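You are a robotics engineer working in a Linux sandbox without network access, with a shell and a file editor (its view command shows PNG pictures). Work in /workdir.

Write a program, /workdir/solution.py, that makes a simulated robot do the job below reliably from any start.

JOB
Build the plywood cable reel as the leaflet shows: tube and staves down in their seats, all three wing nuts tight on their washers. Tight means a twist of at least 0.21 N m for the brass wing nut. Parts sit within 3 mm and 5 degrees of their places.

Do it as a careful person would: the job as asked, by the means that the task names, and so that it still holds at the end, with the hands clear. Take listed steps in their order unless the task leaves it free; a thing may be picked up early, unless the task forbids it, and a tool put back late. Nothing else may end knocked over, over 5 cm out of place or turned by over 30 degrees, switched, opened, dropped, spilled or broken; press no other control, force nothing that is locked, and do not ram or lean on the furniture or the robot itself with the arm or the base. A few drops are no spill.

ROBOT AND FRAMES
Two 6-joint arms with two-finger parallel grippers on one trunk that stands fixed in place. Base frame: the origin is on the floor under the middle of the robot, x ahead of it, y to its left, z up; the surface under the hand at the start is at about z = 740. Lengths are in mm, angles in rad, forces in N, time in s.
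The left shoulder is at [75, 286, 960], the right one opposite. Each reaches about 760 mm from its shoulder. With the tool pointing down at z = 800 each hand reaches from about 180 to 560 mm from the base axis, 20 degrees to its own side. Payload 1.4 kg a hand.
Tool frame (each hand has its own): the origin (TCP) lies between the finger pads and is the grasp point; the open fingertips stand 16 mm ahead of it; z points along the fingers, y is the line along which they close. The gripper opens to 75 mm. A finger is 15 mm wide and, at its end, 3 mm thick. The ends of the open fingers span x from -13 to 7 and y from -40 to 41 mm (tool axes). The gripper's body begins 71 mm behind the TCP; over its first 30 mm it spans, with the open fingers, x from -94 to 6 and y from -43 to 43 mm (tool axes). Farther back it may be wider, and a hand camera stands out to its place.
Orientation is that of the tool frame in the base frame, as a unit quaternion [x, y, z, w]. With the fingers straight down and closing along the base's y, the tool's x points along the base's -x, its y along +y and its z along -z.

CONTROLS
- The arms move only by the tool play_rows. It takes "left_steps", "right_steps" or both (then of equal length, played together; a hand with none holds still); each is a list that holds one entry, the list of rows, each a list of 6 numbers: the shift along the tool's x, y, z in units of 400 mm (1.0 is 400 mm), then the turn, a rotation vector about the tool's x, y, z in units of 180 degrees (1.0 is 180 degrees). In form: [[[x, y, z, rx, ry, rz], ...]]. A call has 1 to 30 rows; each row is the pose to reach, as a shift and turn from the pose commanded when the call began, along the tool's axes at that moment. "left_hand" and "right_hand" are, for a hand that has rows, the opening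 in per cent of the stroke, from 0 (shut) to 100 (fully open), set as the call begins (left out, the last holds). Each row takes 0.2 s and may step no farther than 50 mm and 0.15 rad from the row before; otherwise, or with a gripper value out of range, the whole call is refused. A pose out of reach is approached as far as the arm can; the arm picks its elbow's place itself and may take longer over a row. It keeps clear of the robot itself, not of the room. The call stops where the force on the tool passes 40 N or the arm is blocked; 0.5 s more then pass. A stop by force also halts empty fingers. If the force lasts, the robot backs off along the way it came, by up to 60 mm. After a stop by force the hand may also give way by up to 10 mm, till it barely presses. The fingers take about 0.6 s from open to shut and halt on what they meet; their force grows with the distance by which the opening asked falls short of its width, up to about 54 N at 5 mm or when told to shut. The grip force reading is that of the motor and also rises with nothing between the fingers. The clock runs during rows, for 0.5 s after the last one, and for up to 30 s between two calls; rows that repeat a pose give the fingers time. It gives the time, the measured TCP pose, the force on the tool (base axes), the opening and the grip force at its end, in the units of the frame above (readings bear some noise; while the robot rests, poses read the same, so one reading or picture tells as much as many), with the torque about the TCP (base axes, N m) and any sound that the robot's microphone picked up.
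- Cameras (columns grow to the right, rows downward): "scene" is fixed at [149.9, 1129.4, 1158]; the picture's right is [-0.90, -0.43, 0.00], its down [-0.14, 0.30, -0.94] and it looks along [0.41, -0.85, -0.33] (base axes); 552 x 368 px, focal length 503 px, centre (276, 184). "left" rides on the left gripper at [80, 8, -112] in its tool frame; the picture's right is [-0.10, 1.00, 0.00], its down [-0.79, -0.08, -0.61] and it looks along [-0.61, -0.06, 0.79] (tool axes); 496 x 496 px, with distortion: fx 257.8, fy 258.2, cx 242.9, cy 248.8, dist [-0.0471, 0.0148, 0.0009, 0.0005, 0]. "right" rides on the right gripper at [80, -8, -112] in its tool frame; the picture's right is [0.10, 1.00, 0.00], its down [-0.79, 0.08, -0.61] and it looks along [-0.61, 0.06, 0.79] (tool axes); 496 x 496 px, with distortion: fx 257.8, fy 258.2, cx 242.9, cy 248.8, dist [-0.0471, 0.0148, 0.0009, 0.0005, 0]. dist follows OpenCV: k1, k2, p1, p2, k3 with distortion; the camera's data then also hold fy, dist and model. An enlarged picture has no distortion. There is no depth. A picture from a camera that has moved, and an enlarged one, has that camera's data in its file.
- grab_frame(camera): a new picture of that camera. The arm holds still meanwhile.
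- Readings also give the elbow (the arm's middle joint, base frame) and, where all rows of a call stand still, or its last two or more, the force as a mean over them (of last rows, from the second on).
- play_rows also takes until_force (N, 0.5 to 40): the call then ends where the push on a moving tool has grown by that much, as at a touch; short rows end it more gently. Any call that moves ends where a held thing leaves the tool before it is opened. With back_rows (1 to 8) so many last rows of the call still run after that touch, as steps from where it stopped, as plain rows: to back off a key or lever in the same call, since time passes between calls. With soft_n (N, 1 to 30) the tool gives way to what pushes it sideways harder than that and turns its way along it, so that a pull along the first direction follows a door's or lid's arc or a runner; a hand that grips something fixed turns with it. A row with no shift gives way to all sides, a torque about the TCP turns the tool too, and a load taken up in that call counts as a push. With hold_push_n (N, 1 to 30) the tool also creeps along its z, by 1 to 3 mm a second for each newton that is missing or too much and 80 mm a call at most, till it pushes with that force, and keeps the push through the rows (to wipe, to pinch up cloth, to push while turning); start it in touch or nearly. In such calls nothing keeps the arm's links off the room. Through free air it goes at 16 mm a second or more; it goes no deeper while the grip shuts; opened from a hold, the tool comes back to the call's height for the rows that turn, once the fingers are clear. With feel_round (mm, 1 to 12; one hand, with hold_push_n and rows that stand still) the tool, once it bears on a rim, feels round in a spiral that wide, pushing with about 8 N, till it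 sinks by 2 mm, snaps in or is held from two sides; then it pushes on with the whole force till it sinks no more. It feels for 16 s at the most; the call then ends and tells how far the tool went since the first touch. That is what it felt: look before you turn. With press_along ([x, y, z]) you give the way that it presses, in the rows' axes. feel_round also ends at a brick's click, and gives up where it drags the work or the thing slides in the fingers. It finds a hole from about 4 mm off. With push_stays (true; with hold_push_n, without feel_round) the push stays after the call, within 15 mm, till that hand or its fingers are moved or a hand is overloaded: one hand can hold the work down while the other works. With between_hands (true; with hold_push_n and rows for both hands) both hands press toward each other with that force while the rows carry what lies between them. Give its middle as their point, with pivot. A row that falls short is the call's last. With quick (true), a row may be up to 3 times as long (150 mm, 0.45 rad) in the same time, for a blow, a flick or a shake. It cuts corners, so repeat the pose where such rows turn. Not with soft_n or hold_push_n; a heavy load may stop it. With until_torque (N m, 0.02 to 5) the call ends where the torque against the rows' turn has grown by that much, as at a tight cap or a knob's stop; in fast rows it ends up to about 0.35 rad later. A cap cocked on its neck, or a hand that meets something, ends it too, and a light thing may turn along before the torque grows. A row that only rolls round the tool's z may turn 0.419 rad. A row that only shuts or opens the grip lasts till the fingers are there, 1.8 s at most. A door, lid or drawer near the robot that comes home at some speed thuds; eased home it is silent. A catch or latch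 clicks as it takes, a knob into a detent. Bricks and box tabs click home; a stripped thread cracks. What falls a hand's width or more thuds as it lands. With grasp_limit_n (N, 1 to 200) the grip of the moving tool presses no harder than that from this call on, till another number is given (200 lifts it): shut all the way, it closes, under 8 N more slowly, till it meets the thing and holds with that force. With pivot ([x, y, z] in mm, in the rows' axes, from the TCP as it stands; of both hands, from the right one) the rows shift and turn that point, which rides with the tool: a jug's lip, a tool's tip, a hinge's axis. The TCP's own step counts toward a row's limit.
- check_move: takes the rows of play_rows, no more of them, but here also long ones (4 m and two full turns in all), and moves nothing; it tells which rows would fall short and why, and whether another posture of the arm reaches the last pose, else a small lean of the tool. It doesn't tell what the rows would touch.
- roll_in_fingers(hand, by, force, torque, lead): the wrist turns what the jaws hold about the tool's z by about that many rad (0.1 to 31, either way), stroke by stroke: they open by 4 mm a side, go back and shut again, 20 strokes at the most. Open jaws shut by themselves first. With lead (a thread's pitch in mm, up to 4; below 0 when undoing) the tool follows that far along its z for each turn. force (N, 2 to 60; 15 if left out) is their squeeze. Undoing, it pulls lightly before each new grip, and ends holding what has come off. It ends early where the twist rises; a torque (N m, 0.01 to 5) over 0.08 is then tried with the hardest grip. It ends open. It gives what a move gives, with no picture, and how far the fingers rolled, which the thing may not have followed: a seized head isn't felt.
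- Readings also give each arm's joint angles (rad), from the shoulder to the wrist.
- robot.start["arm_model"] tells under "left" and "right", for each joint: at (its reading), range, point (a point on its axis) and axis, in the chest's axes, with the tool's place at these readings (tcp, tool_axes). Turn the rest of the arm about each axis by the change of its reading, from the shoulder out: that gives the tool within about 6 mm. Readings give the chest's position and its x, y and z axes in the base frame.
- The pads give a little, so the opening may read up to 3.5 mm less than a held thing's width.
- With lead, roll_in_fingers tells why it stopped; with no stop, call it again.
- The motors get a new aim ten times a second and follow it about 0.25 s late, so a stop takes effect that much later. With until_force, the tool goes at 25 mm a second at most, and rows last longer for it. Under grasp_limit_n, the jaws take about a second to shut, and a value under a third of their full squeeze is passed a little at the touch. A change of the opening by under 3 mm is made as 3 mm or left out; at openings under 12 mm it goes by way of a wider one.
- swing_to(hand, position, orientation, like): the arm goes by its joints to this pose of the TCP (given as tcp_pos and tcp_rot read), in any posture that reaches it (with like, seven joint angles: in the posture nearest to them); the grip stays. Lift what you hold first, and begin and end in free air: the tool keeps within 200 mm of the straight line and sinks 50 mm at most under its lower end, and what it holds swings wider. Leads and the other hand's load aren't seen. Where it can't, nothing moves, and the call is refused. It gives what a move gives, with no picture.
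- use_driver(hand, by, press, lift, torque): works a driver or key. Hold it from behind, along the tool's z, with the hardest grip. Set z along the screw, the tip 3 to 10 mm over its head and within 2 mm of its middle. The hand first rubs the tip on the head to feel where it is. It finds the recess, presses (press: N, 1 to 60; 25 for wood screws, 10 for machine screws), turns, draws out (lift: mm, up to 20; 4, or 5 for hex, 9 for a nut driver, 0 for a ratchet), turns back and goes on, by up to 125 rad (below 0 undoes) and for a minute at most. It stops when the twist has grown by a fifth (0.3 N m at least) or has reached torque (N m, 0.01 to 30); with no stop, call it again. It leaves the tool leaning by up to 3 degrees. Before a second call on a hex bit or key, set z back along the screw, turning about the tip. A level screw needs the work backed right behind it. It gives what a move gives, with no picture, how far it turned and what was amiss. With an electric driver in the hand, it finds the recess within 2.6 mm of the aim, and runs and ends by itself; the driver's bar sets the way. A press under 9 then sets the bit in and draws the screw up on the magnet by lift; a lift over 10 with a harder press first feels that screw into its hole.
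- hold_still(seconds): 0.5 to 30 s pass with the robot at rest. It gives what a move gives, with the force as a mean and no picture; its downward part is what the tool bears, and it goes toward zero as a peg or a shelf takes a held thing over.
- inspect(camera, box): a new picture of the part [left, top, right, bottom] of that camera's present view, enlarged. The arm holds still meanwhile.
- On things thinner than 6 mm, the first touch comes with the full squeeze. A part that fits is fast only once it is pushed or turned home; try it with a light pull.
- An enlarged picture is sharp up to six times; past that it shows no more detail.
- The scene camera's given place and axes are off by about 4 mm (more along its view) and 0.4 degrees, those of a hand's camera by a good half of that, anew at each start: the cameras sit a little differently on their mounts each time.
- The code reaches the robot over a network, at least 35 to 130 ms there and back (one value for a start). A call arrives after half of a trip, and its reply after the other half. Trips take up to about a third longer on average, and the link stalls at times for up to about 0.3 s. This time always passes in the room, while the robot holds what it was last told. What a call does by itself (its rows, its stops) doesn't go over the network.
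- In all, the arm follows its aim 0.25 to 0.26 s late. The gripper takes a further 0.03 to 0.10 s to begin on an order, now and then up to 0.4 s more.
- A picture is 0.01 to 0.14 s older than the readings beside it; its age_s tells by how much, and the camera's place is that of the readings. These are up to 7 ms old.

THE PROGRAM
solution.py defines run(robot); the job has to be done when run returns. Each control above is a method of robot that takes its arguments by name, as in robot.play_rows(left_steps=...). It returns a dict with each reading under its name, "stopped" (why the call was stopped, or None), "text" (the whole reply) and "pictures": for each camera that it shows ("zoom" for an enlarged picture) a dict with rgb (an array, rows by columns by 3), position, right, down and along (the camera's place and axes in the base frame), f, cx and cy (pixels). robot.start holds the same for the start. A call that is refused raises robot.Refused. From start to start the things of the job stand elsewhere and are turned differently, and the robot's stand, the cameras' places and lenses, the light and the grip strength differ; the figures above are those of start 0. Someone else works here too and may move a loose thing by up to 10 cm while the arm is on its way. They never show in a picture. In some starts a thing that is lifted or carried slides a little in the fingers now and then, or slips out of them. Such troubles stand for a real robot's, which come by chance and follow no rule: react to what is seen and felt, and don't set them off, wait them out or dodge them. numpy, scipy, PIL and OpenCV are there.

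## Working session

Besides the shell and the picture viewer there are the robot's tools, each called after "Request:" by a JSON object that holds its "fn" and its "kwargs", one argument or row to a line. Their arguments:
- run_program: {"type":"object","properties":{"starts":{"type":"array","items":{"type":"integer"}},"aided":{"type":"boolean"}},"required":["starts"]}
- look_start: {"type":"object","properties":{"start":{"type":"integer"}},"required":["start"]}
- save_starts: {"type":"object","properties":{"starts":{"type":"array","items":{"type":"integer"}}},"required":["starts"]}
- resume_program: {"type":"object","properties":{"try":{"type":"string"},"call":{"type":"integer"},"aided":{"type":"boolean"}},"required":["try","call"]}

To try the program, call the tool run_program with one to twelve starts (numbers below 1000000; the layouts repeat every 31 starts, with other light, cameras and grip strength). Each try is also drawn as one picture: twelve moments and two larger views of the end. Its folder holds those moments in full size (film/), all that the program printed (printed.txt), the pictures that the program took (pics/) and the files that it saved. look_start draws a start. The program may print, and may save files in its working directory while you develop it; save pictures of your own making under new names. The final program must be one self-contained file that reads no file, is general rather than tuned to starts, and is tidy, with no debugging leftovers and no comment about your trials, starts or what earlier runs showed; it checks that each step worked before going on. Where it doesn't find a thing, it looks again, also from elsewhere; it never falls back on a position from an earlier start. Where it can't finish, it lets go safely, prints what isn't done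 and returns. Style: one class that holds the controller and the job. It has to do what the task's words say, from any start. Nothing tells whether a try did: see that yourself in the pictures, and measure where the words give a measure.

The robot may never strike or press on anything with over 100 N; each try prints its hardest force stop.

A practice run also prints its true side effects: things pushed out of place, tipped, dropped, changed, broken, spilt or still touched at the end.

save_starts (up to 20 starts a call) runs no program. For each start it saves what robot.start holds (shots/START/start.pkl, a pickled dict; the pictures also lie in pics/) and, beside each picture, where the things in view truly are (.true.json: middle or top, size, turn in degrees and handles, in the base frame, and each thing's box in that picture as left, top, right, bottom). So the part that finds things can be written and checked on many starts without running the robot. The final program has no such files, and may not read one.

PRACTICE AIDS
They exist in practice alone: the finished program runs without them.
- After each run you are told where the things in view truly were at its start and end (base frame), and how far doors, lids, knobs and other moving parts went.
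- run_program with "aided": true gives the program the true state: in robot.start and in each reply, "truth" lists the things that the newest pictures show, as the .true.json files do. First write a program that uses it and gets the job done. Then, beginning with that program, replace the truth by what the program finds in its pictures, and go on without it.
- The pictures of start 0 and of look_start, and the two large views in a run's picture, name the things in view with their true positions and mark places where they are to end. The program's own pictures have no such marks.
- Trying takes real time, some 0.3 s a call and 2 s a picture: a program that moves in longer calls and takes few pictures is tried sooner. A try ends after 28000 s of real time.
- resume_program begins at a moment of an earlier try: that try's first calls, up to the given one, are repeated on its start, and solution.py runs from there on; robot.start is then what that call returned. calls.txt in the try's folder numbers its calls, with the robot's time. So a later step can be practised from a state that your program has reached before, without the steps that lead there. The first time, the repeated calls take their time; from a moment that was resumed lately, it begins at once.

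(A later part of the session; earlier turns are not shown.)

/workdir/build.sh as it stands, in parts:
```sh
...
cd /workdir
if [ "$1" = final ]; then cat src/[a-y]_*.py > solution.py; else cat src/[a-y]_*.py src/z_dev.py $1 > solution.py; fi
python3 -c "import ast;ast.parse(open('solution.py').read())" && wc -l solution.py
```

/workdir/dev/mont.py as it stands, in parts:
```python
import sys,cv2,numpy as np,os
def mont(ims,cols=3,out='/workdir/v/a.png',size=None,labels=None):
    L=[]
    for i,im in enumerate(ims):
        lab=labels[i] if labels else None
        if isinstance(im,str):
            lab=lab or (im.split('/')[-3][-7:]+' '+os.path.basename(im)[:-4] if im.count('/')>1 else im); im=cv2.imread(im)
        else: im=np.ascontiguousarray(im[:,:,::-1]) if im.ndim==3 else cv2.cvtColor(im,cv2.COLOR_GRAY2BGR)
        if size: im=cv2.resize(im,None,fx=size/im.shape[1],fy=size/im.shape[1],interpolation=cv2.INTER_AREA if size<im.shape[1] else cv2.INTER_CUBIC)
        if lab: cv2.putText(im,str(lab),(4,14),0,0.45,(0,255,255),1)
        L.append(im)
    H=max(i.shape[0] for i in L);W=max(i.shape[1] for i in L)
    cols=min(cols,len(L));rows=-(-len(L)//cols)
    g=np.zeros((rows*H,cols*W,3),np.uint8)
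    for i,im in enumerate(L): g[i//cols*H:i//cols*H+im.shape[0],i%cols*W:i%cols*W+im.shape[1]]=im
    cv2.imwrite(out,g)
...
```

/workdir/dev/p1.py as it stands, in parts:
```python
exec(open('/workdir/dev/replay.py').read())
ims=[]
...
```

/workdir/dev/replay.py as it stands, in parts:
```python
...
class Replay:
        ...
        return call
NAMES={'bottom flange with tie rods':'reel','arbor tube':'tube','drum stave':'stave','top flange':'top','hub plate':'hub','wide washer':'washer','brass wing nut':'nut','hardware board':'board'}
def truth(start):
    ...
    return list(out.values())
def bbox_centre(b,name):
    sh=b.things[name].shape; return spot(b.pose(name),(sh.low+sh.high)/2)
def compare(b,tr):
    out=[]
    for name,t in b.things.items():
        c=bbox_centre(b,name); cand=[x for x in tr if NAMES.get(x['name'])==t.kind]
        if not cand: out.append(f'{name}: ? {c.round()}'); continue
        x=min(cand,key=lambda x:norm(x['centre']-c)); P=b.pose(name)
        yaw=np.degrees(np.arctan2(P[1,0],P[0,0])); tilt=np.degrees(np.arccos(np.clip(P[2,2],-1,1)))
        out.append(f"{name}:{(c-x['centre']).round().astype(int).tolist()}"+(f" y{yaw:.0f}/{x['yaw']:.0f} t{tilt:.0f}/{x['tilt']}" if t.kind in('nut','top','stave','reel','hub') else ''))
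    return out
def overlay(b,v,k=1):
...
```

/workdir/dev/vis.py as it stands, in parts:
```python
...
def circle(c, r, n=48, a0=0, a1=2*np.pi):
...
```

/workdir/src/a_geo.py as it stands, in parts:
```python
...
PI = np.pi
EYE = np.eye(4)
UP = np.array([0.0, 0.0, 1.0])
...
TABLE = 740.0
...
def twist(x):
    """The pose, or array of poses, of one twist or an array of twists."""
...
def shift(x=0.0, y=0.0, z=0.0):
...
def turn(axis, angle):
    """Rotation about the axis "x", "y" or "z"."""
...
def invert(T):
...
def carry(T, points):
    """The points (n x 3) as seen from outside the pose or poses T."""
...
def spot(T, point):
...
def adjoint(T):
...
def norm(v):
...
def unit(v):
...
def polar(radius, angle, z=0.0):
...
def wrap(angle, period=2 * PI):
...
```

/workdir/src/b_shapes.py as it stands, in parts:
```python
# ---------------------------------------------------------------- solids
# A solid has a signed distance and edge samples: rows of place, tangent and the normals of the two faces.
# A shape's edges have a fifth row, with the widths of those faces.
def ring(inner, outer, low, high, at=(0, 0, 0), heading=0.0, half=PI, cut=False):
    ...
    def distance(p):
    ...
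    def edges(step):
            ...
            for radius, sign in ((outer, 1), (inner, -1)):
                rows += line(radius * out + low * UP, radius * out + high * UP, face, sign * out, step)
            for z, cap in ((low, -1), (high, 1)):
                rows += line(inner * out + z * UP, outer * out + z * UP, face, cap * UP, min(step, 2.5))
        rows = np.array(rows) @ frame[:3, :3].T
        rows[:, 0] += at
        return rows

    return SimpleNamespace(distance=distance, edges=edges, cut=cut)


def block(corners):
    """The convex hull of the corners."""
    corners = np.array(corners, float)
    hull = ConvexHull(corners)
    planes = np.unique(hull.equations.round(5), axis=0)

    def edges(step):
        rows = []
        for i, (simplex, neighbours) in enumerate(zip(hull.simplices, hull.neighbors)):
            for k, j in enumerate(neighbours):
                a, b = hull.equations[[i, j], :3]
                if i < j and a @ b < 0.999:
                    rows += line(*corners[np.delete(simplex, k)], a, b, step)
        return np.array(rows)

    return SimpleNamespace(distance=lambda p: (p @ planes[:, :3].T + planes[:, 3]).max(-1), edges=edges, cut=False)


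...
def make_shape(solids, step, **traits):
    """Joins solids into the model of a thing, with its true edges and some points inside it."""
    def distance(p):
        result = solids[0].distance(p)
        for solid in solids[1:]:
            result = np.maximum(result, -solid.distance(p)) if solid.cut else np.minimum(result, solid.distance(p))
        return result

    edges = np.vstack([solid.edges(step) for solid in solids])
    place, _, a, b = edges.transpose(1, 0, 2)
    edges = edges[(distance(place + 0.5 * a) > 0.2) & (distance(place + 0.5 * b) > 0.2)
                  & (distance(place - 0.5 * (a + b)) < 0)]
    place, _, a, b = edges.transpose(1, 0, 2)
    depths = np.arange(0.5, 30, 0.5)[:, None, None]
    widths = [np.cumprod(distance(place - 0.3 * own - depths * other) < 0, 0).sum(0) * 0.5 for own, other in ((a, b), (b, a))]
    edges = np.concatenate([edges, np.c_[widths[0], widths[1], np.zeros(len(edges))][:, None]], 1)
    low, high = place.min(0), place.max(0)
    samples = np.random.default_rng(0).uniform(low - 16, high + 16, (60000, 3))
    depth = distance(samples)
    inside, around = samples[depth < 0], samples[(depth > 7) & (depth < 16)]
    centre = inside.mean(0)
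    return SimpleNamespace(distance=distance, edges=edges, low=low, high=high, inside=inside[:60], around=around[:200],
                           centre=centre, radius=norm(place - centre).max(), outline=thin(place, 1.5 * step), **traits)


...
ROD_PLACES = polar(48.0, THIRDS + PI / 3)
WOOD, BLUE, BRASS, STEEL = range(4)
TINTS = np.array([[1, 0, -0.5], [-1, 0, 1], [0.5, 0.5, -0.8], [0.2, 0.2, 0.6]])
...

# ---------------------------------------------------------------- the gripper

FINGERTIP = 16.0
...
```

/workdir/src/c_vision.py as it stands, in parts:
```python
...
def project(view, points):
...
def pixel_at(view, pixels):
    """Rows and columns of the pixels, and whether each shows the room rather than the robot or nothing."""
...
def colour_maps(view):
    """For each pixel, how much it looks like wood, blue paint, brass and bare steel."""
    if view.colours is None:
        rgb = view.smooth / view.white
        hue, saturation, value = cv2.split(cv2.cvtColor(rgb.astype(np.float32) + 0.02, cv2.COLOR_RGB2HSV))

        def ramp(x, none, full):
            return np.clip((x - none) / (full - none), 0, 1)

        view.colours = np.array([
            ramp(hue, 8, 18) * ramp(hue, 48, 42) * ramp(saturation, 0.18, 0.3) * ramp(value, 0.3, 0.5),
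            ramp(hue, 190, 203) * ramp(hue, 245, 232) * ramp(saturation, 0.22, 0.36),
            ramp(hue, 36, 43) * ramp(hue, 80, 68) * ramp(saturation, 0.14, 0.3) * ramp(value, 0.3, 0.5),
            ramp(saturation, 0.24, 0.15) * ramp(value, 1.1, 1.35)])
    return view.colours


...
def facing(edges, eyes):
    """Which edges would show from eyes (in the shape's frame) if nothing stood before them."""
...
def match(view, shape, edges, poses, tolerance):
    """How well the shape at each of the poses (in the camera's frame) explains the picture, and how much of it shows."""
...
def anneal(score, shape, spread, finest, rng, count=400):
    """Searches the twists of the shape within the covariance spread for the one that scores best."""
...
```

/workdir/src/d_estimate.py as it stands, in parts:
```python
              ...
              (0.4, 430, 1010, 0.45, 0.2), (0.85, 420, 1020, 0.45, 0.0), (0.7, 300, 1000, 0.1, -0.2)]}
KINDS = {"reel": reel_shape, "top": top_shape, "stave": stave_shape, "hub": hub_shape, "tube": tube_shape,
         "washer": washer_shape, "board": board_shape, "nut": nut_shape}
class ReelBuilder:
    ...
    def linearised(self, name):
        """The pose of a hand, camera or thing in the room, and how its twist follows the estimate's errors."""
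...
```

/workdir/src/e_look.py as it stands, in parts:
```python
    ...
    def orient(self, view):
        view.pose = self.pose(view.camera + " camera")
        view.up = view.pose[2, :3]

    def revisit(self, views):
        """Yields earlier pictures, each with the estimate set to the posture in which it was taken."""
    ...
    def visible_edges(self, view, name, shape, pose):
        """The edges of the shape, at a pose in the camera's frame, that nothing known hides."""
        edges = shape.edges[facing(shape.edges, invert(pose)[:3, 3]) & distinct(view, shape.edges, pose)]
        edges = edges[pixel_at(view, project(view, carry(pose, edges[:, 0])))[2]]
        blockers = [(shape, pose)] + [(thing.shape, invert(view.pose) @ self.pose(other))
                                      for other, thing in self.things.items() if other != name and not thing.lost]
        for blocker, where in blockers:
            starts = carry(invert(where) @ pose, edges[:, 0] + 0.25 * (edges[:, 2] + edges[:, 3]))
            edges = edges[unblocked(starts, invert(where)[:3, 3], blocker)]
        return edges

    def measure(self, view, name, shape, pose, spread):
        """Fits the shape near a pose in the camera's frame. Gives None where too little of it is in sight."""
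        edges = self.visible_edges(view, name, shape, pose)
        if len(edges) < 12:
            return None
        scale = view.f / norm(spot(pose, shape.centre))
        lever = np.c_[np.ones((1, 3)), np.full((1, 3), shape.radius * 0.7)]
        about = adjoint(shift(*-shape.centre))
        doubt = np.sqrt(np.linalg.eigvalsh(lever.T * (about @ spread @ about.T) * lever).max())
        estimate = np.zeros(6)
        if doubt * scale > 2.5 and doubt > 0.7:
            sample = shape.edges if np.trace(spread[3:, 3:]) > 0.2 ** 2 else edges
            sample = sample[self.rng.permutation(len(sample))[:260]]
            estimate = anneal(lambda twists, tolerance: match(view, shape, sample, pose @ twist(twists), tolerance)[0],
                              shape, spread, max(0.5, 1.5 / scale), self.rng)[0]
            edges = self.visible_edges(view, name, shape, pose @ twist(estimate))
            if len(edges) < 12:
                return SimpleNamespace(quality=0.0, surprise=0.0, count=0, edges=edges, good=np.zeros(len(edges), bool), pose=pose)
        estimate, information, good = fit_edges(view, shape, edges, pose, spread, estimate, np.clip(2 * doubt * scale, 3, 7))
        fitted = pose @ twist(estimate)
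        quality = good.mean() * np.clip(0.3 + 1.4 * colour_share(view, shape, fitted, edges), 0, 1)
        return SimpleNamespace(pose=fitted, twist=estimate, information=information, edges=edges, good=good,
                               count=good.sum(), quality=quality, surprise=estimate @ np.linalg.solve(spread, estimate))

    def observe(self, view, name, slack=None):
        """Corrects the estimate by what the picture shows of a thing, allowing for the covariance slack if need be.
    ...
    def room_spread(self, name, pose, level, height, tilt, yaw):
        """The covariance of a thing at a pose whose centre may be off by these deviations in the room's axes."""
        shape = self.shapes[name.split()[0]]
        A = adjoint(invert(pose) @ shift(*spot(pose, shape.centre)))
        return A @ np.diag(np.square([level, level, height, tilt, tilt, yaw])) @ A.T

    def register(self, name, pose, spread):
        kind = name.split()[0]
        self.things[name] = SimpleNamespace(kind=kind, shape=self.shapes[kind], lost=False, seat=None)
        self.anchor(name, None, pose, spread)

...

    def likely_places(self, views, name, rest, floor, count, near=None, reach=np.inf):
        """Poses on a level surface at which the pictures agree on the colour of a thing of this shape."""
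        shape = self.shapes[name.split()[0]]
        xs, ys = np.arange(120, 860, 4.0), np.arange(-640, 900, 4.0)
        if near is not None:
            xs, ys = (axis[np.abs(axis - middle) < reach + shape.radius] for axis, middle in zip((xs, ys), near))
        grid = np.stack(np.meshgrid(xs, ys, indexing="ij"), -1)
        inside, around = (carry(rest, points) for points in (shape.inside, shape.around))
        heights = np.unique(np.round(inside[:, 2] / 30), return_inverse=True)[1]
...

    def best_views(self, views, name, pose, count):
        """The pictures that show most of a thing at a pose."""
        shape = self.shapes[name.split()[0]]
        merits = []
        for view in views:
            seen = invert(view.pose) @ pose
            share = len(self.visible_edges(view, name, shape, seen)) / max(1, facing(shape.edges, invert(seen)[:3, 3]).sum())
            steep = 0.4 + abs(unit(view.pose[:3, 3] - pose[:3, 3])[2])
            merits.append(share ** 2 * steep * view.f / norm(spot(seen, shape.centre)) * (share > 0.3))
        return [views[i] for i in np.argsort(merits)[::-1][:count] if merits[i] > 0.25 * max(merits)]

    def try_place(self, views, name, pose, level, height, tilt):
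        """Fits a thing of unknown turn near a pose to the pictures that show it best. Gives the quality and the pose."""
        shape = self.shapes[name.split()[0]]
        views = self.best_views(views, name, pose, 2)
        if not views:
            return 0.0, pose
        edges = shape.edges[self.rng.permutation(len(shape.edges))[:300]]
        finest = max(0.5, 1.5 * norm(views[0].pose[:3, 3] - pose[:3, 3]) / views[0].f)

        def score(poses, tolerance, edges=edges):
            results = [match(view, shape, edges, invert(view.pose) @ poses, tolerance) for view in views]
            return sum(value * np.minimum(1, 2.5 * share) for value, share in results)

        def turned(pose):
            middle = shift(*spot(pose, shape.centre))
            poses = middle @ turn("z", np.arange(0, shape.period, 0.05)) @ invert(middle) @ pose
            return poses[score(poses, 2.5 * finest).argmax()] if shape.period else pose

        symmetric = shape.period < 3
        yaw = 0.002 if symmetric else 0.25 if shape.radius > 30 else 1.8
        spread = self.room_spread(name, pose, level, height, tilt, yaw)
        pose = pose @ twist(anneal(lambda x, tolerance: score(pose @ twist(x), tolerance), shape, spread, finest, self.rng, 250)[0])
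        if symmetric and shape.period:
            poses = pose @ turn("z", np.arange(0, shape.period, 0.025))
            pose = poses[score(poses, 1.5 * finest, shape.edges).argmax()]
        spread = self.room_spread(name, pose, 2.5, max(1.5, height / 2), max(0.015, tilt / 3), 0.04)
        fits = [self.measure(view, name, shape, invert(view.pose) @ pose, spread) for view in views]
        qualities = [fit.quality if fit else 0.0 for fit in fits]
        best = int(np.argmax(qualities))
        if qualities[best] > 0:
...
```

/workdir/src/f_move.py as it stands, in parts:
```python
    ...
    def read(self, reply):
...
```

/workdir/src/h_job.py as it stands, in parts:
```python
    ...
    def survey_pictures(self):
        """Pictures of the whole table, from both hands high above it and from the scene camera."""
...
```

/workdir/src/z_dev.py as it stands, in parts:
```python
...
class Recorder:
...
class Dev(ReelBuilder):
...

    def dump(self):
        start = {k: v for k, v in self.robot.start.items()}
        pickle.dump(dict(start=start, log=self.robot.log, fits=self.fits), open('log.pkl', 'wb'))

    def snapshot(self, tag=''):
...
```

```bash
cd /workdir; python3 - <<'EOF'
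p='src/e_look.py'; s=open(p).read()
a=s.index('    def best_views(')
s=s[:a]+'''    def best_views(self, views, name, pose, count):
        """The pictures that show most of a thing at a pose."""
        shape = self.shapes[kind_of(name)]
        merits = []
        for view in views:
            seen = invert(view.pose) @ pose
            share = len(self.visible_edges(view, name, shape, seen)) / max(1, facing(shape.edges, invert(seen)[:3, 3]).sum())
            steep = 0.4 + abs(unit(view.pose[:3, 3] - pose[:3, 3])[2])
            merits.append(share ** 2 * steep * view.f / norm(spot(seen, shape.centre)) * (share > 0.25))
        return [views[i] for i in np.argsort(merits)[::-1][:count] if merits[i] > 0.1 * max(merits)]

    def try_place(self, views, name, pose, level, height, tilt):
        """Fits a thing of unknown turn near a pose to the pictures that show it best. Gives the quality and the pose."""
        shape = self.shapes[kind_of(name)]
        views = self.best_views(views, name, pose, 3)
        round_about = shape.period < 3
        yaw = 0.002 if round_about else 0.3 if shape.radius > 30 else 1.8
        sample = shape.edges[self.rng.permutation(len(shape.edges))[:300]]
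        best = 0.0, pose

        def spread(view, pose, *deviations):
            A = adjoint(invert(pose) @ view.pose)
            return self.room_spread(name, pose, *deviations) + A @ view.spread @ A.T

        for first in views[:2]:
            seen = invert(first.pose) @ pose
            finest = max(0.5, 1.5 * norm(seen[:3, 3]) / first.f)

            def score(twists, tolerance):
                value, share = match(first, shape, sample, seen @ twist(twists), tolerance)
                return value * np.minimum(1, 3 * share)

            seen = seen @ twist(anneal(score, shape, spread(first, pose, level, height, tilt, yaw), finest, self.rng, 300)[0])
            if round_about and shape.period:
                turned = seen @ turn("z", np.arange(0, shape.period, 0.025))
                seen = turned[match(first, shape, shape.edges, turned, 1.5 * finest)[0].argmax()]
            found, qualities = first.pose @ seen, []
            for view in sorted(views, key=lambda view: view is not first):
                fit = self.measure(view, name, shape, invert(view.pose) @ found,
                                   spread(view, found, 2.5, max(1.5, height / 2), max(0.015, tilt / 3), 0.04))
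                qualities.append(fit.quality if fit else 0.0)
                if view is first and fit:
                    found = view.pose @ fit.pose
            best = max(best, (float(np.mean(qualities) + np.median(qualities)) / 2, found), key=lambda result: result[0])
            if best[0] > 0.75:
                break
        return best

    def find(self, views, name, stances, near=None, reach=np.inf):
        """Searches the pictures for a thing in each of some stances (rest, height of the floor, looseness of its tilt)."""
        shape = self.shapes[kind_of(name)]
        best = SimpleNamespace(quality=0.0)
        for rest, floor, tilt in stances:
            height = 1.0 + 60 * tilt
            for guess in self.likely_places(views, name, rest, floor, 4, near, reach):
                quality, pose = self.try_place(views, name, guess, 4 + shape.radius / 15, height, tilt)
                if quality > best.quality:
                    best = SimpleNamespace(quality=quality, pose=pose, rest=rest, floor=floor, tilt=tilt, height=height)
                if quality > 0.75:
                    break
            if best.quality > 0.8:
                break
        self.note_find(name, best)
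        if best.quality < 0.5:
            return False
        pose = best.pose if best.tilt > 0.05 else standing(shape, best.pose, best.rest, best.floor)
        self.register(name, pose, self.room_spread(name, pose, 12, best.height / 2, best.tilt, 0.08))
        for view in self.revisit(self.best_views(views, name, pose, 9)):
            self.observe(view, name)
        for view in self.revisit(views):
            self.orient(view)
        return True

    def note_find(self, name, best):
        pass

'''
s=s.replace('self.shapes[name.split()[0]]','self.shapes[kind_of(name)]').replace('kind = name.split()[0]','kind = kind_of(name)')
s=s.replace('''        view.pose = self.pose(view.camera + " camera")
        view.up = view.pose[2, :3]
''','''        view.pose, slope = self.linearised(view.camera + " camera")
        view.up, view.spread = view.pose[2, :3], slope @ self.covariance @ slope.T
''')
open(p,'w').write(s)
p='src/b_shapes.py'; s=open(p).read()
s=s.replace('''# ---------------------------------------------------------------- the gripper
''','''def standing(shape, pose, rest, floor):
    """The pose nearest to the given one in which the shape lies in this rest on a level floor."""
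    R = pose[:3, :3] @ rest[:3, :3].T
    yaw = np.arctan2(R[1, 0] - R[0, 1], R[0, 0] + R[1, 1])
    return shift(*spot(pose, shape.centre)[:2], floor) @ turn("z", yaw) @ shift(*-spot(rest, shape.centre)[:2]) @ rest


def kind_of(name):
    return name.split()[0]


# ---------------------------------------------------------------- the gripper
''')
open(p,'w').write(s)
p='src/z_dev.py'; s=open(p).read()
s=s.replace('''    def dump(self):''','''    def note_find(self, name, best):
        self.finds = getattr(self, 'finds', []) + [(name, round(best.quality, 2))]

    def dump(self):''')
open(p,'w').write(s)
p='dev/replay.py'; s=open(p).read()
s=s.replace('''def bbox_centre''','''def run_truth(b):
    out={}
    for r in [b.robot.start]+[e[2] for e in b.robot.log]:
        for t in r.get('truth',[]): out[(t['name'],tuple(t['centre']))]=t
    return list(out.values())
def bbox_centre''')
open(p,'w').write(s)
EOF
cat > dev/p2.py <<'EOF'
exec(open('/workdir/dev/replay.py').read())
for s in map(int,sys.argv[1:]):
    b=Dev(Recorder(Replay(glob.glob(f'/workdir/runs/01[012]_start{s}')[0]))); views=b.survey_pictures()
    t0=time.time(); S=b.shapes
    b.find(views,'reel',[(S['reel'].rests[0],TABLE,0.002)])
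    print(s,'reel',round(time.time()-t0,1),[(f['camera'][0],round(f['quality'],2),round(f['surprise'])) for f in b.fits])
    b.find(views,'top',[(S['top'].rests[0],TABLE-3,0.12)])
    for i in range(3): b.find(views,f'stave {i}',[(EYE,TABLE,0.004)])
    b.find(views,'hub',[(EYE,TABLE,0.004)])
    b.find(views,'tube',[(EYE,TABLE,0.004)])
    for i in range(3): b.find(views,f'washer {i}',[(EYE,TABLE+16,0.01)])
    for i in range(3): b.find(views,f'nut {i}',[(S['nut'].rests[0],TABLE+2,0.04)])
    print('  ',round(time.time()-t0,1),b.finds); print('  ','; '.join(compare(b,run_truth(b))))
mont([overlay(b,v) for v in views],5,size=380)
EOF
python3 dev/p2.py 0 1 2
```

```text
0 reel 2.1 [('l', np.float64(0.91), 0), ('r', np.float64(0.88), 0), ('l', np.float64(0.87), 4), ('l', np.float64(0.85), 1), ('l', np.float64(0.89), 3), ('r', np.float64(0.87), 1), ('r', np.float64(0.86), 1), ('r', np.float64(0.89), 2), ('s', np.float64(0.92), 5)]
   12.0 [('reel', 0.89), ('top', 0.92), ('stave 0', 0.98), ('stave 1', 0.97), ('stave 2', 0.97), ('hub', 0.87), ('tube', 0.37), ('washer 0', 1.0), ('washer 1', 0.99), ('washer 2', 1.0), ('nut 0', 0.86), ('nut 1', 0.84), ('nut 2', 0.84)]
   reel:[-2, 3, 0] y56/-94 t0/0; top:[27, -412, -18] y56/161 t0/9; stave 0:[-1, 4, 0] y-172/-172 t0/0; stave 1:[-1, 4, 0] y-172/-172 t0/0; stave 2:[-1, 4, 0] y-172/-172 t0/0; hub:[0, 2, 0] y18/108 t0/0; washer 0:[-2, 3, 0]; washer 1:[-2, 3, 0]; washer 2:[-2, 3, 0]; nut 0:[-2, 4, 1] y-17/-107 t113/113; nut 1:[-1, 3, 1] y44/-46 t112/113; nut 2:[-1, 3, 2] y128/37 t113/113
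1 reel 2.5 [('l', np.float64(0.9), 2), ('r', np.float64(0.89), 1), ('l', np.float64(0.88), 5), ('l', np.float64(0.89), 1), ('r', np.float64(0.9), 3), ('l', np.float64(0.85), 4), ('r', np.float64(0.88), 2), ('r', np.float64(0.86), 1), ('s', np.float64(0.88), 3)]
   12.5 [('reel', 0.89), ('top', 0.94), ('stave 0', 0.97), ('stave 1', 0.89), ('stave 2', 0.94), ('hub', 0.86), ('tube', 0.22), ('washer 0', 0.99), ('washer 1', 0.99), ('washer 2', 0.97), ('nut 0', 0.8), ('nut 1', 0.78), ('nut 2', 0.81)]
   reel:[-4, -2, 0] y120/90 t0/0; top:[91, -362, -16] y-0/-172 t0/9; stave 0:[-6, -1, 0] y30/30 t0/0; stave 1:[-5, 0, 0] y-173/-173 t0/0; stave 2:[-6, -1, 0] y-1/-1 t0/0; hub:[-4, -2, 0] y58/-92 t0/0; washer 0:[-5, -1, 0]; washer 1:[-4, -1, 0]; washer 2:[-5, -1, 0]; nut 0:[-4, -1, 1] y168/81 t113/113; nut 1:[-5, -1, 1] y-159/113 t113/113; nut 2:[-4, -1, 1] y-175/96 t113/113
2 reel 2.3 [('l', np.float64(0.92), 1), ('l', np.float64(0.86), 3), ('r', np.float64(0.88), 2), ('r', np.float64(0.86), 2), ('s', np.float64(0.84), 1), ('r', np.float64(0.92), 2), ('l', np.float64(0.87), 1), ('r', np.float64(0.87), 0), ('l', np.float64(0.93), 1)]
   12.4 [('reel', 0.89), ('top', 0.95), ('stave 0', 0.97), ('stave 1', 0.92), ('stave 2', 0.94), ('hub', 0.88), ('tube', 0.9), ('washer 0', 1.0), ('washer 1', 1.0), ('washer 2', 0.55), ('nut 0', 0.76), ('nut 1', 0.77), ('nut 2', 0.85)]
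   reel:[-8, 1, 0] y59/-91 t0/0; top:[75, -344, -20] y59/146 t0/10; stave 0:[-8, 4, 0] y177/177 t0/0; stave 1:[-10, 3, 0] y-19/-19 t0/0; stave 2:[-9, 2, 0] y-113/-113 t0/0; hub:[-8, 1, 0] y56/-94 t0/0; tube:[-8, -1, 0]; washer 0:[-8, 2, 0]; washer 1:[-9, 3, 0]; washer 2:[359, 162, 0]; nut 0:[-9, 2, 1] y178/88 t114/113; nut 1:[-9, 1, 1] y-142/130 t113/113; nut 2:[-10, 3, 2] y93/1 t114/113
```

```bash
cd /workdir; cat > dev/p3.py <<'EOF'
exec(open('/workdir/dev/replay.py').read())
ims=[]
for s in map(int,sys.argv[1:]):
    b=Dev(Recorder(Replay(glob.glob(f'/workdir/runs/01[012]_start{s}')[0]))); views=b.survey_pictures()
    S=b.shapes
    b.find(views,'reel',[(S['reel'].rests[0],TABLE,0.002)])
    t=[t for t in run_truth(b) if t['name']=='arbor tube'][0]; P=shift(*t['centre'][:2],740)
    print(s,t['centre'],[p[:2,3] for p in b.likely_places(views,'tube',EYE,TABLE,8)], b.try_place(views,'tube',P,5,1,.004)[0])
    for v in b.best_views(views,'tube',P,4):
        u=project(v,spot(invert(v.pose),np.array(t['centre']))).astype(int); im=np.pad(v.rgb,((60,60),(60,60),(0,0)))[u[1]:u[1]+120,u[0]:u[0]+120]
        m=np.pad((colour_maps(v)[3]*255).astype(np.uint8),60)[u[1]:u[1]+120,u[0]:u[0]+120]
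        ims+=[im,m]
        px=np.clip(project(v,carry(invert(v.pose)@P,S['tube'].inside)).astype(int),0,495); print('   ',np.median(v.smooth[px[:,1].clip(0,v.size[1]-1),px[:,0]]/v.white,0),v.white)
mont(ims,8,size=220)
EOF
python3 dev/p3.py 0 1 4 8 11
```

```text
0 [745.0, 306.0, 808.0] [array([840.01, 880.02]), array([836.01,   8.02]), array([ 140.01, -623.98]), array([840.01, 184.02]), array([836.01, 240.02]), array([740.01, 308.02]), array([840.01, 356.02]), array([808.01, 188.02])] 0.8461462450592885
    [1.5  1.51 1.53] [83.8  82.61 81.2 ]
    [1.3  1.36 1.43] [84.26 81.93 79.81]
    [1.66 1.67 1.69] [80.68 78.31 76.17]
    [1.56 1.58 1.59] [84.23 81.37 78.82]
1 [599.0, 383.0, 808.0] [array([ 840.01, -623.98]), array([836.01, 880.02]), array([840.01, -63.98]), array([784.01, 296.02]), array([764.01, 880.02]), array([764.01, -43.98]), array([756.01, 288.02]), array([792.01,  96.02])] 0.8817769532055246
    [1.4  1.42 1.44] [71.55 67.54 59.9 ]
    [1.3  1.3  1.33] [75.86 72.01 64.18]
    [1.5  1.51 1.54] [77.97 74.04 66.1 ]
    [1.36 1.36 1.37] [78.17 74.21 66.31]
4 [722.0, 321.0, 808.0] [array([840.01,  -3.98]), array([840.01, 144.02]), array([840.01, -39.98]), array([ 248.01, -115.98]), array([252.01, 124.02]), array([252.01,  96.02]), array([256.01,  36.02]), array([800.01, 148.02])] 0.7909764309764309
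    [1.5  1.51 1.57] [97.18 93.74 85.8 ]
    [1.45 1.45 1.48] [103.85 100.16  92.25]
    [1.63 1.64 1.67] [95.51 94.44 87.79]
    [1.62 1.64 1.67] [92.04 90.94 84.35]
8 [730.0, -50.0, 808.0] [array([836.01, 380.02]), array([836.01,  36.02]), array([840.01,  -3.98]), array([840.01, 176.02]), array([836.01, 880.02]), array([724.01, -47.98]), array([812.01, 168.02]), array([188.01, 372.02])] 0.8114478114478115
    [1.6  1.65 1.7 ] [76.8  78.09 75.59]
    [1.38 1.42 1.46] [71.66 70.41 66.64]
    [1.62 1.67 1.72] [85.07 86.22 83.13]
    [1.32 1.34 1.38] [69.39 68.19 64.34]
11 [690.0, 130.0, 808.0] [array([840.01, 232.02]), array([688.01, 136.02]), array([840.01, 428.02]), array([836.01,  56.02]), array([840.01,  88.02]), array([168.01, 464.02]), array([160.01, 532.02]), array([164.01, 496.02])] 0.8196736297506516
    [1.5  1.52 1.56] [114.65 105.01  94.73]
    [1.55 1.54 1.57] [96.2  92.5  86.06]
    [1.61 1.64 1.69] [97.25 93.83 87.02]
    [1.58 1.6  1.64] [100.36  91.86  82.68]
```

View /workdir/v/a.png

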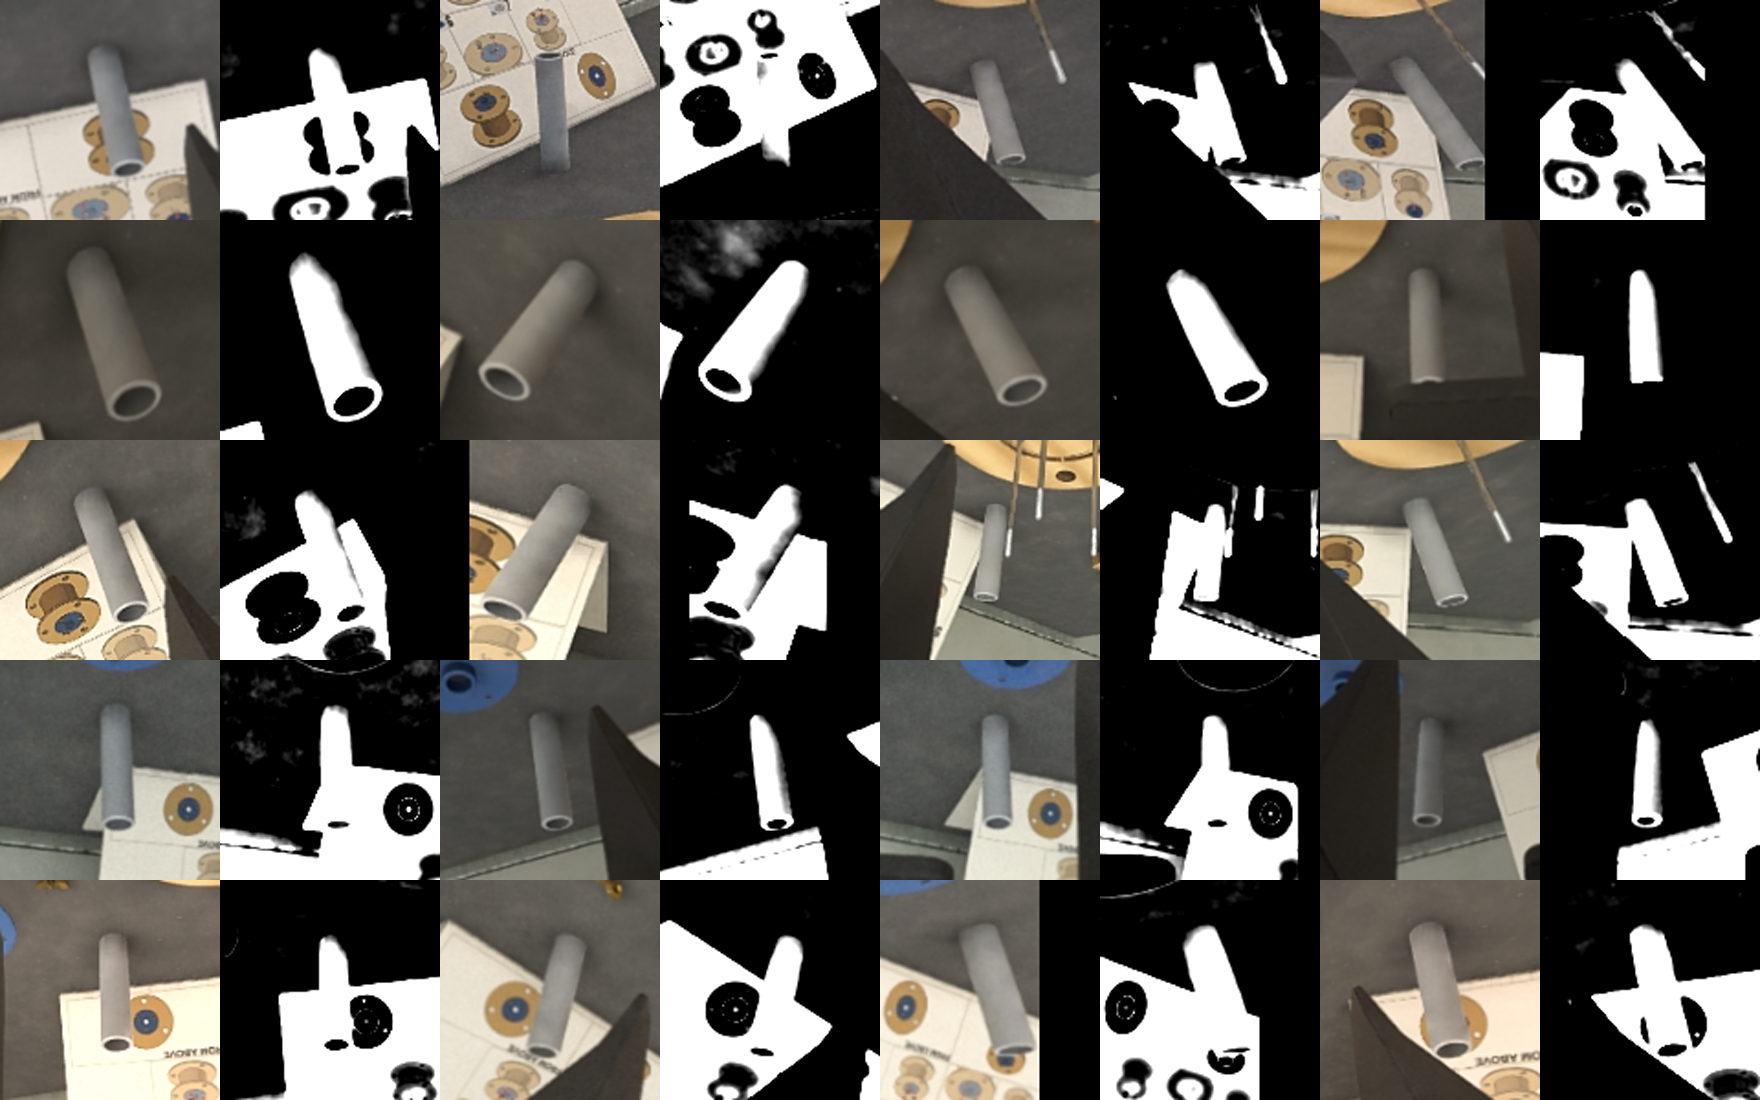

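```bash
cd /workdir; python3 - <<'EOF'
p='src/e_look.py'; s=open(p).read()
a=s.index('    def likely_places('); b=s.index('    def best_views(')
s=s[:a]+'''    def others(self, name):
        return [other for other, thing in self.things.items() if other != name and not thing.lost]

    def explained(self, view, name):
        """The pixels that other known things cover."""
        mask = np.zeros(view.size[::-1], np.uint8)
        for other in self.others(name):
            shape = self.things[other].shape
            if shape.colour is not None:
                for part in shape.parts:
                    corners = carry(invert(view.pose) @ self.pose(other), part)
                    if corners[:, 2].min() > 10:
                        cv2.fillConvexPoly(mask, cv2.convexHull(np.rint(project(view, corners)).astype(np.int32)), 1)
        return cv2.dilate(mask, np.ones((5, 5), np.uint8)) > 0

    def overlaps(self, name, pose):
        inside = carry(pose, self.shapes[kind_of(name)].inside)
        return any(np.mean(self.things[other].shape.distance(carry(invert(self.pose(other)), inside)) < 0.5) > 0.25
                   for other in self.others(name))

    def likely_places(self, views, name, rest, floor, near=None, reach=np.inf):
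        """Poses on a level surface at which the pictures agree on the colour and outline of a thing, best first."""
        shape = self.shapes[kind_of(name)]
        xs, ys = np.arange(150, 830, 4.0), np.arange(-620, 860, 4.0)
        if near is not None:
            xs, ys = (axis[np.abs(axis - middle) < reach + shape.radius] for axis, middle in zip((xs, ys), near))
        if min(len(xs), len(ys)) < 3:
            return []
        grid = np.stack(np.meshgrid(xs, ys, indexing="ij"), -1)
        centred = shift(*-spot(rest, shape.centre)[:2]) @ rest
        inside, around = (carry(centred, points) for points in (shape.inside, shape.around))
        heights = np.unique(np.round(inside[:, 2] / 30), return_inverse=True)[1]
        levels = np.array([inside[heights == i, 2].mean() for i in range(heights.max() + 1)])
        around = around[np.abs(around[:, 2, None] - levels).min(1) < 6]
        points = np.array([np.dstack([grid, np.full(grid.shape[:2], floor + level)]) for level in levels])
        votes, voters = np.zeros(points.shape[:3], np.float32), np.full(points.shape[:3], 0.3, np.float32)
        for view in views:
            row, column, shown = pixel_at(view, project(view, carry(invert(view.pose), points.reshape(-1, 3))))
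            known = self.explained(view, name)[row, column]
            votes += (shown * ~known * colour_maps(view)[shape.colour, row, column]).reshape(votes.shape)
            voters += (shown * np.where(known, 0.3, 1.0)).reshape(votes.shape)
        layers, size = (votes / voters) ** 1.5, int(shape.radius / 4) + 6
        yaws = np.arange(0, 2 * PI, PI / 12) if shape.radius > 30 and shape.period > 3 else np.zeros(1)
        scores = np.zeros((len(yaws),) + grid.shape[:2])
        for i, yaw in enumerate(yaws):
            kernels = np.zeros((len(levels), 2 * size + 1, 2 * size + 1), np.float32)
            for points, weight in ((inside, 1.0), (around, -0.6)):
                cells = np.rint(carry(turn("z", yaw), points)[:, :2] / 4).astype(int) + size
                np.add.at(kernels, (np.abs(points[:, 2, None] - levels).argmin(1), *cells.T), weight / max(1, len(points)))
            scores[i] = sum(cv2.filter2D(a, -1, k, borderType=cv2.BORDER_REPLICATE) for a, k in zip(layers, kernels))
        best = ndimage.gaussian_filter(scores.max(0), 0.7)
        peaks = np.argwhere((best == ndimage.maximum_filter(best, max(5, int(shape.radius / 10)))) & (best > 0.03))
        if not len(peaks):
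            return []
        peaks = peaks[np.argsort(-best[tuple(peaks.T)])[:40]]
        poses = np.array([shift(*grid[i, j], floor) @ turn("z", yaws[scores[:, i, j].argmax()]) @ centred for i, j in peaks])
        fits, shares = np.array([match(view, shape, shape.edges[::3], invert(view.pose) @ poses, 2 + shape.radius / 20)
                                 for view in views]).transpose(1, 0, 2)
        merits = best[tuple(peaks.T)] * ((fits * shares).sum(0) / (shares.sum(0) + 0.5)) ** 2
        return [pose for pose in poses[np.argsort(-merits)] if not self.overlaps(name, pose)]

'''+s[b:]
s=s.replace("self.likely_places(views, name, rest, floor, 4, near, reach):","self.likely_places(views, name, rest, floor, near, reach)[:4]:")
s=s.replace("""                if quality > best.quality:
""","""                if quality > best.quality and not self.overlaps(name, pose):
""").replace("""                if quality > 0.75:
                    break
            if best.quality > 0.8:""","""                if best.quality > 0.75:
                    break
            if best.quality > 0.8:""")
s=s.replace('''        blockers = [(shape, pose)] + [(thing.shape, invert(view.pose) @ self.pose(other))
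                                      for other, thing in self.things.items() if other != name and not thing.lost]
''','''        blockers = [(shape, pose)] + [(self.things[other].shape, invert(view.pose) @ self.pose(other))
                                      for other in self.others(name)]
''')
open(p,'w').write(s)
p='src/c_vision.py'; s=open(p).read()
s=s.replace("ramp(saturation, 0.24, 0.15) * ramp(value, 1.1, 1.35)])","ramp(saturation, 0.24, 0.15) * ramp(value, 1.1, 1.3) * (1 - 0.5 * ramp(value, 1.8, 2.2))])")
open(p,'w').write(s)
p='src/b_shapes.py'; s=open(p).read()
s=s.replace('''    return SimpleNamespace(distance=distance, edges=edges, cut=cut)
''','''    count = 4 if half < PI else 1
    parts = [polar(np.array([inner, outer])[:, None, None], heading + np.linspace(-half, half, 25)[i:i + 24 // count + 1, None],
                   np.array([low, high])).reshape(-1, 3) + at for i in range(0, 24, 24 // count)]
    return SimpleNamespace(distance=distance, edges=edges, cut=cut, parts=parts)
''')
s=s.replace('''    return SimpleNamespace(distance=lambda p: (p @ planes[:, :3].T + planes[:, 3]).max(-1), edges=edges, cut=False)''','''    return SimpleNamespace(distance=lambda p: (p @ planes[:, :3].T + planes[:, 3]).max(-1), edges=edges, cut=False,
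                           parts=[corners])''')
s=s.replace('''                           centre=centre, radius''','''                           parts=[part for solid in solids if not solid.cut for part in solid.parts],
                           centre=centre, radius''')
s=s.replace("# A solid has a signed distance and edge samples:","# A solid has a signed distance, convex parts that cover it, and edge samples:")
open(p,'w').write(s)
p='dev/p2.py'; s=open(p).read()
s=s.replace("    print(s,'reel'","    #print(s,'reel'").replace("print('  ',round(time.time()-t0,1),b.finds)","print(s,round(time.time()-t0,1),' '.join(f'{n[0]}{q}' for n,q in b.finds))")
open(p,'w').write(s)
p='dev/replay.py'; s=open(p).read()
s=s.replace('''def compare(b,tr):
    out=[]
''','''def compare(b,tr):
    out=[]; off=bbox_centre(b,'reel')-[x for x in tr if NAMES.get(x['name'])=='reel'][0]['centre']
''').replace("c=bbox_centre(b,name); cand","c=bbox_centre(b,name)-off*(name!='reel'); cand")
s=s.replace('''        out.append(f"{name}:{(c-x['centre']).round().astype(int).tolist()}"+(f" y{yaw:.0f}/{x['yaw']:.0f} t{tilt:.0f}/{x['tilt']}" if t.kind in('nut','top','stave','reel','hub') else ''))''',
'''        e=c-x['centre']; dy={'reel':wrap(yaw-x['yaw']+90,120),'stave':wrap(yaw-x['yaw'],360),'nut':wrap(yaw-x['yaw']-90,360),'top':wrap(yaw-x['yaw']+90,120),'hub':wrap(yaw-x['yaw']+90,120)}.get(t.kind,0)
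        if norm(e)>3.5 or abs(dy)>4 or abs(tilt-x['tilt'])>3: out.append(f"{name}:{e.round().astype(int).tolist()} dy{dy:.0f} t{tilt:.0f}/{x['tilt']}")''')
open(p,'w').write(s)
EOF
python3 dev/p2.py 0 1 2 3 4 5 > /tmp/a.txt 2>&1 & python3 dev/p2.py 6 7 8 9 10 11 >/tmp/b.txt 2>&1; wait; cat /tmp/a.txt /tmp/b.txt
```

```text
0 18.7 r0.89 t0.96 s0.98 s0.96 s0.95 h0.87 t0.84 w1.0 w0.99 w1.0 n0.86 n0.86 n0.86
   top:[0, -1, 4] dy-1 t9/9
1 14.7 r0.89 t0.97 s0.98 s0.95 s0.88 h0.86 t0.87 w1.0 w0.99 w0.94 n0.77 n0.81 n0.78
   reel:[-4, -2, 0] dy-0 t0/0; top:[1, -1, 4] dy-1 t9/9
2 16.7 r0.89 t0.97 s0.96 s0.92 s0.93 h0.89 t0.9 w0.99 w1.0 w1.0 n0.76 n0.78 n0.84
   reel:[-8, 0, 0] dy-0 t0/0; top:[1, 1, 4] dy-1 t10/10; nut 2:[-2, 2, 2] dy2 t114/113
3 15.9 r0.88 t0.96 s0.97 s0.82 s0.98 h0.88 t0.92 w1.0 w0.98 w1.0 n0.8 n0.86 n0.77
   top:[-2, -2, 4] dy-0 t9/9; nut 0:[0, 2, 1] dy4 t112/113
4 18.9 r0.9 t0.97 s0.88 s0.99 s0.92 h0.89 t0.8 w1.0 w1.0 w0.97 n0.86 n0.84 n0.83
   top:[-1, -2, 4] dy1 t0/0
5 19.5 r0.88 t0.97 s0.97 s0.83 s0.95 h0.88 t0.83 w1.0 w0.98 w0.95 n0.83 n0.78 n0.49
   top:[-1, -1, 4] dy0 t0/0
6 18.8 r0.9 t0.98 s0.97 s0.96 s0.96 h0.93 t0.84 w0.97 w0.99 w0.99 n0.79 n0.76 n0.86
   reel:[-4, -5, 0] dy-0 t0/0; top:[0, -1, 5] dy-0 t0/0
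7 13.9 r0.86 t0.98 s0.9 s0.94 s0.93 h0.89 t0.77 w0.95 w0.98 w0.97 n0.79 n0.83 n0.84
   top:[0, -1, 4] dy1 t10/10
8 17.2 r0.91 t0.98 s0.95 s0.97 s0.95 h0.88 t0.83 w0.96 w1.0 w0.98 n0.76 n0.76 n0.8
   reel:[-6, 0, -1] dy-0 t0/0; top:[1, -1, 4] dy-0 t0/0
9 15.9 r0.84 t0.97 s0.95 s0.91 s0.98 h0.86 t0.83 w0.95 w0.87 w0.96 n0.8 n0.84 n0.81
   top:[-1, -4, 5] dy0 t0/0; stave 1:[3, 2, 0] dy0 t0/0; stave 2:[4, 1, 1] dy-0 t0/0; nut 1:[4, 0, 1] dy-0 t113/113
10 19.4 r0.9 t0.98 s0.94 s0.97 s0.95 h0.86 t0.83 w0.86 w0.96 w1.0 n0.86 n0.79 n0.58
   top:[-1, -3, 4] dy0 t0/0; stave 2:[4, 2, 0] dy-0 t0/0; hub:[3, 1, 0] dy0 t0/0; nut 1:[3, -3, -4] dy-1 t113/113
11 19.5 r0.92 t0.97 s0.95 s0.9 s0.96 h0.88 t0.83 w0.97 w0.99 w0.96 n0.82 n0.86 n0.71
   top:[-1, -1, 4] dy1 t9/9
```

```bash
cd /workdir
python3 - <<'EOF'
p='src/e_look.py'; s=open(p).read()
old=s[s.index("        votes, voters = np.zeros(points.shape[:3], np.float32)"):s.index("        yaws = np.arange(0, 2 * PI, PI / 12) if")]
s=s.replace(old,'''        layers, size = self.vote(views, name, points, shape.colour, 0.3) ** 1.5, int(shape.radius / 4) + 6
''')
s=s.replace('''    def likely_places(''','''    def vote(self, views, name, points, colour, doubt):
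        """The share of the pictures that show a colour at points of the room; one where they are covered counts as doubt."""
        votes, voters = np.zeros(points.size // 3, np.float32), np.full(points.size // 3, 0.3, np.float32)
        for view in views:
            row, column, shown = pixel_at(view, project(view, carry(invert(view.pose), points.reshape(-1, 3))))
            covered = self.explained(view, name)[row, column]
            votes += shown * ~covered * colour_maps(view)[colour, row, column]
            voters += shown * np.where(covered, doubt, 1.0)
        return (votes / voters).reshape(points.shape[:-1])

    def likely_places(''')
s=s.replace("xs, ys = np.arange(150, 830, 4.0), np.arange(-620, 860, 4.0)","xs, ys = MAP_AXES")
s+='''    def map_table(self, views):
        """Notes where the table is, and where the top flange's rest may stand on it."""
        cells = np.stack(np.meshgrid(*MAP_AXES, [TABLE], indexing="ij"), -1)[:, :, 0]
        under = {name: thing.shape.distance(carry(invert(self.pose(name)), cells + (self.centre(name)[2] - TABLE) * UP))
                 for name, thing in self.things.items()}
        table = (self.vote(views, None, cells, BARE, 0.0) > 0.45) | (np.min(list(under.values()), 0) < 14)
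        wood = np.minimum(*(self.vote(views, None, cells + height * UP, WOOD, 0.1) for height in (15, 24))) > 0.4
        wood = ndimage.binary_opening(wood & (under["top"] < 130), iterations=1) | (norm((cells - self.centre("top"))[..., :2]) < 120)
        table = ndimage.binary_opening(ndimage.binary_fill_holes(ndimage.binary_closing(table | wood, iterations=3)), iterations=4)
        self.inland = ndimage.distance_transform_edt(np.pad(table, 1))[1:-1, 1:-1] * MAP_STEP
        self.off_rest = (ndimage.distance_transform_edt(~wood) - ndimage.distance_transform_edt(wood)) * MAP_STEP

    def place_board(self):
        """The washers lie in a row on ribs, on the far half of their board."""
        places = np.array([self.centre(name) for name in self.things if kind_of(name) == "washer"])
        middle = (places.max(0) + places.min(0)) / 2
        row = places[places[:, 1].argmax()] - places[places[:, 1].argmin()]
        pose = shift(*middle[:2], TABLE) @ turn("z", np.arctan2(-row[0], row[1])) @ shift(-35)
        self.register("board", pose, self.room_spread("board", pose, 1, 0.5, 0.002, 0.01))

'''
open(p,'w').write(s)
p='src/b_shapes.py'; s=open(p).read()
s=s.replace("WOOD, BLUE, BRASS, STEEL = range(4)","WOOD, BLUE, BRASS, STEEL, BARE = range(5)")
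open(p,'w').write(s)
p='src/c_vision.py'; s=open(p).read()
s=s.replace("(1 - 0.5 * ramp(value, 1.8, 2.2))])","(1 - 0.5 * ramp(value, 1.8, 2.2)),\n            ramp(saturation, 0.24, 0.15) * ramp(value, 1.5, 1.3) * ramp(value, 0.45, 0.6)])")
s=s.replace("brass and bare steel.","brass, steel and the bare table.")
open(p,'w').write(s)
p='src/d_estimate.py'; s=open(p).read()
s=s.replace("KINDS = {","MAP_STEP = 4.0\nMAP_AXES = np.arange(150, 830, MAP_STEP), np.arange(-620, 860, MAP_STEP)\nKINDS = {")
open(p,'w').write(s)
EOF
cat > dev/p4.py <<'EOF'
exec(open('/workdir/dev/replay.py').read())
for s in map(int,sys.argv[1:]):
    b=Dev(Recorder(Replay(glob.glob(f'/workdir/runs/01[012]_start{s}')[0]))); views=b.survey_pictures()
    t0=time.time(); S=b.shapes
    b.find(views,'reel',[(S['reel'].rests[0],TABLE,0.002)])
    b.find(views,'top',[(S['top'].rests[0],TABLE,0.12)])
    for i in range(3): b.find(views,f'stave {i}',[(EYE,TABLE,0.004)])
    b.find(views,'hub',[(EYE,TABLE,0.004)])
    b.find(views,'tube',[(EYE,TABLE,0.004)])
    for i in range(3): b.find(views,f'washer {i}',[(EYE,TABLE+16,0.01)])
    b.place_board()
    for i in range(3): b.find(views,f'nut {i}',[(S['nut'].rests[0],TABLE+2,0.04)])
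    b.map_table(views)
    os.makedirs(f'/workdir/snaps/{s}',exist_ok=True); os.chdir(f'/workdir/snaps/{s}'); b.snapshot()
    im=np.zeros(b.inland.shape+(3,),np.uint8); im[b.inland>0]=90; im[b.off_rest<0]=(200,120,0)
    im=cv2.resize(im,None,fx=2,fy=2,interpolation=cv2.INTER_NEAREST)
    for n,t in b.things.items():
        for p in carry(b.pose(n),t.shape.outline): cv2.circle(im,(int((p[1]+620)/2),int((p[0]-150)/2)),0,(255,255,0) if t.kind=='nut' else (0,255,0),-1)
    cv2.circle(im,(int(920/2),int(-90/2)),int(375/2),(255,0,0),1)
    cv2.imwrite(f'/workdir/v/m{s}.png',im[::-1,::-1,::-1])
EOF
python3 dev/p4.py 0 1 2 3 4 5 > /tmp/a.txt 2>&1 & python3 dev/p4.py 6 7 8 9 10 11 >/tmp/b.txt 2>&1; wait; cat /tmp/a.txt /tmp/b.txt | grep -v SNAP; python3 dev/mont.py 3 600 v/m{0,1,2,3,4,5,6,7,8,9,10,11}.png
```

```text
(no output)
```

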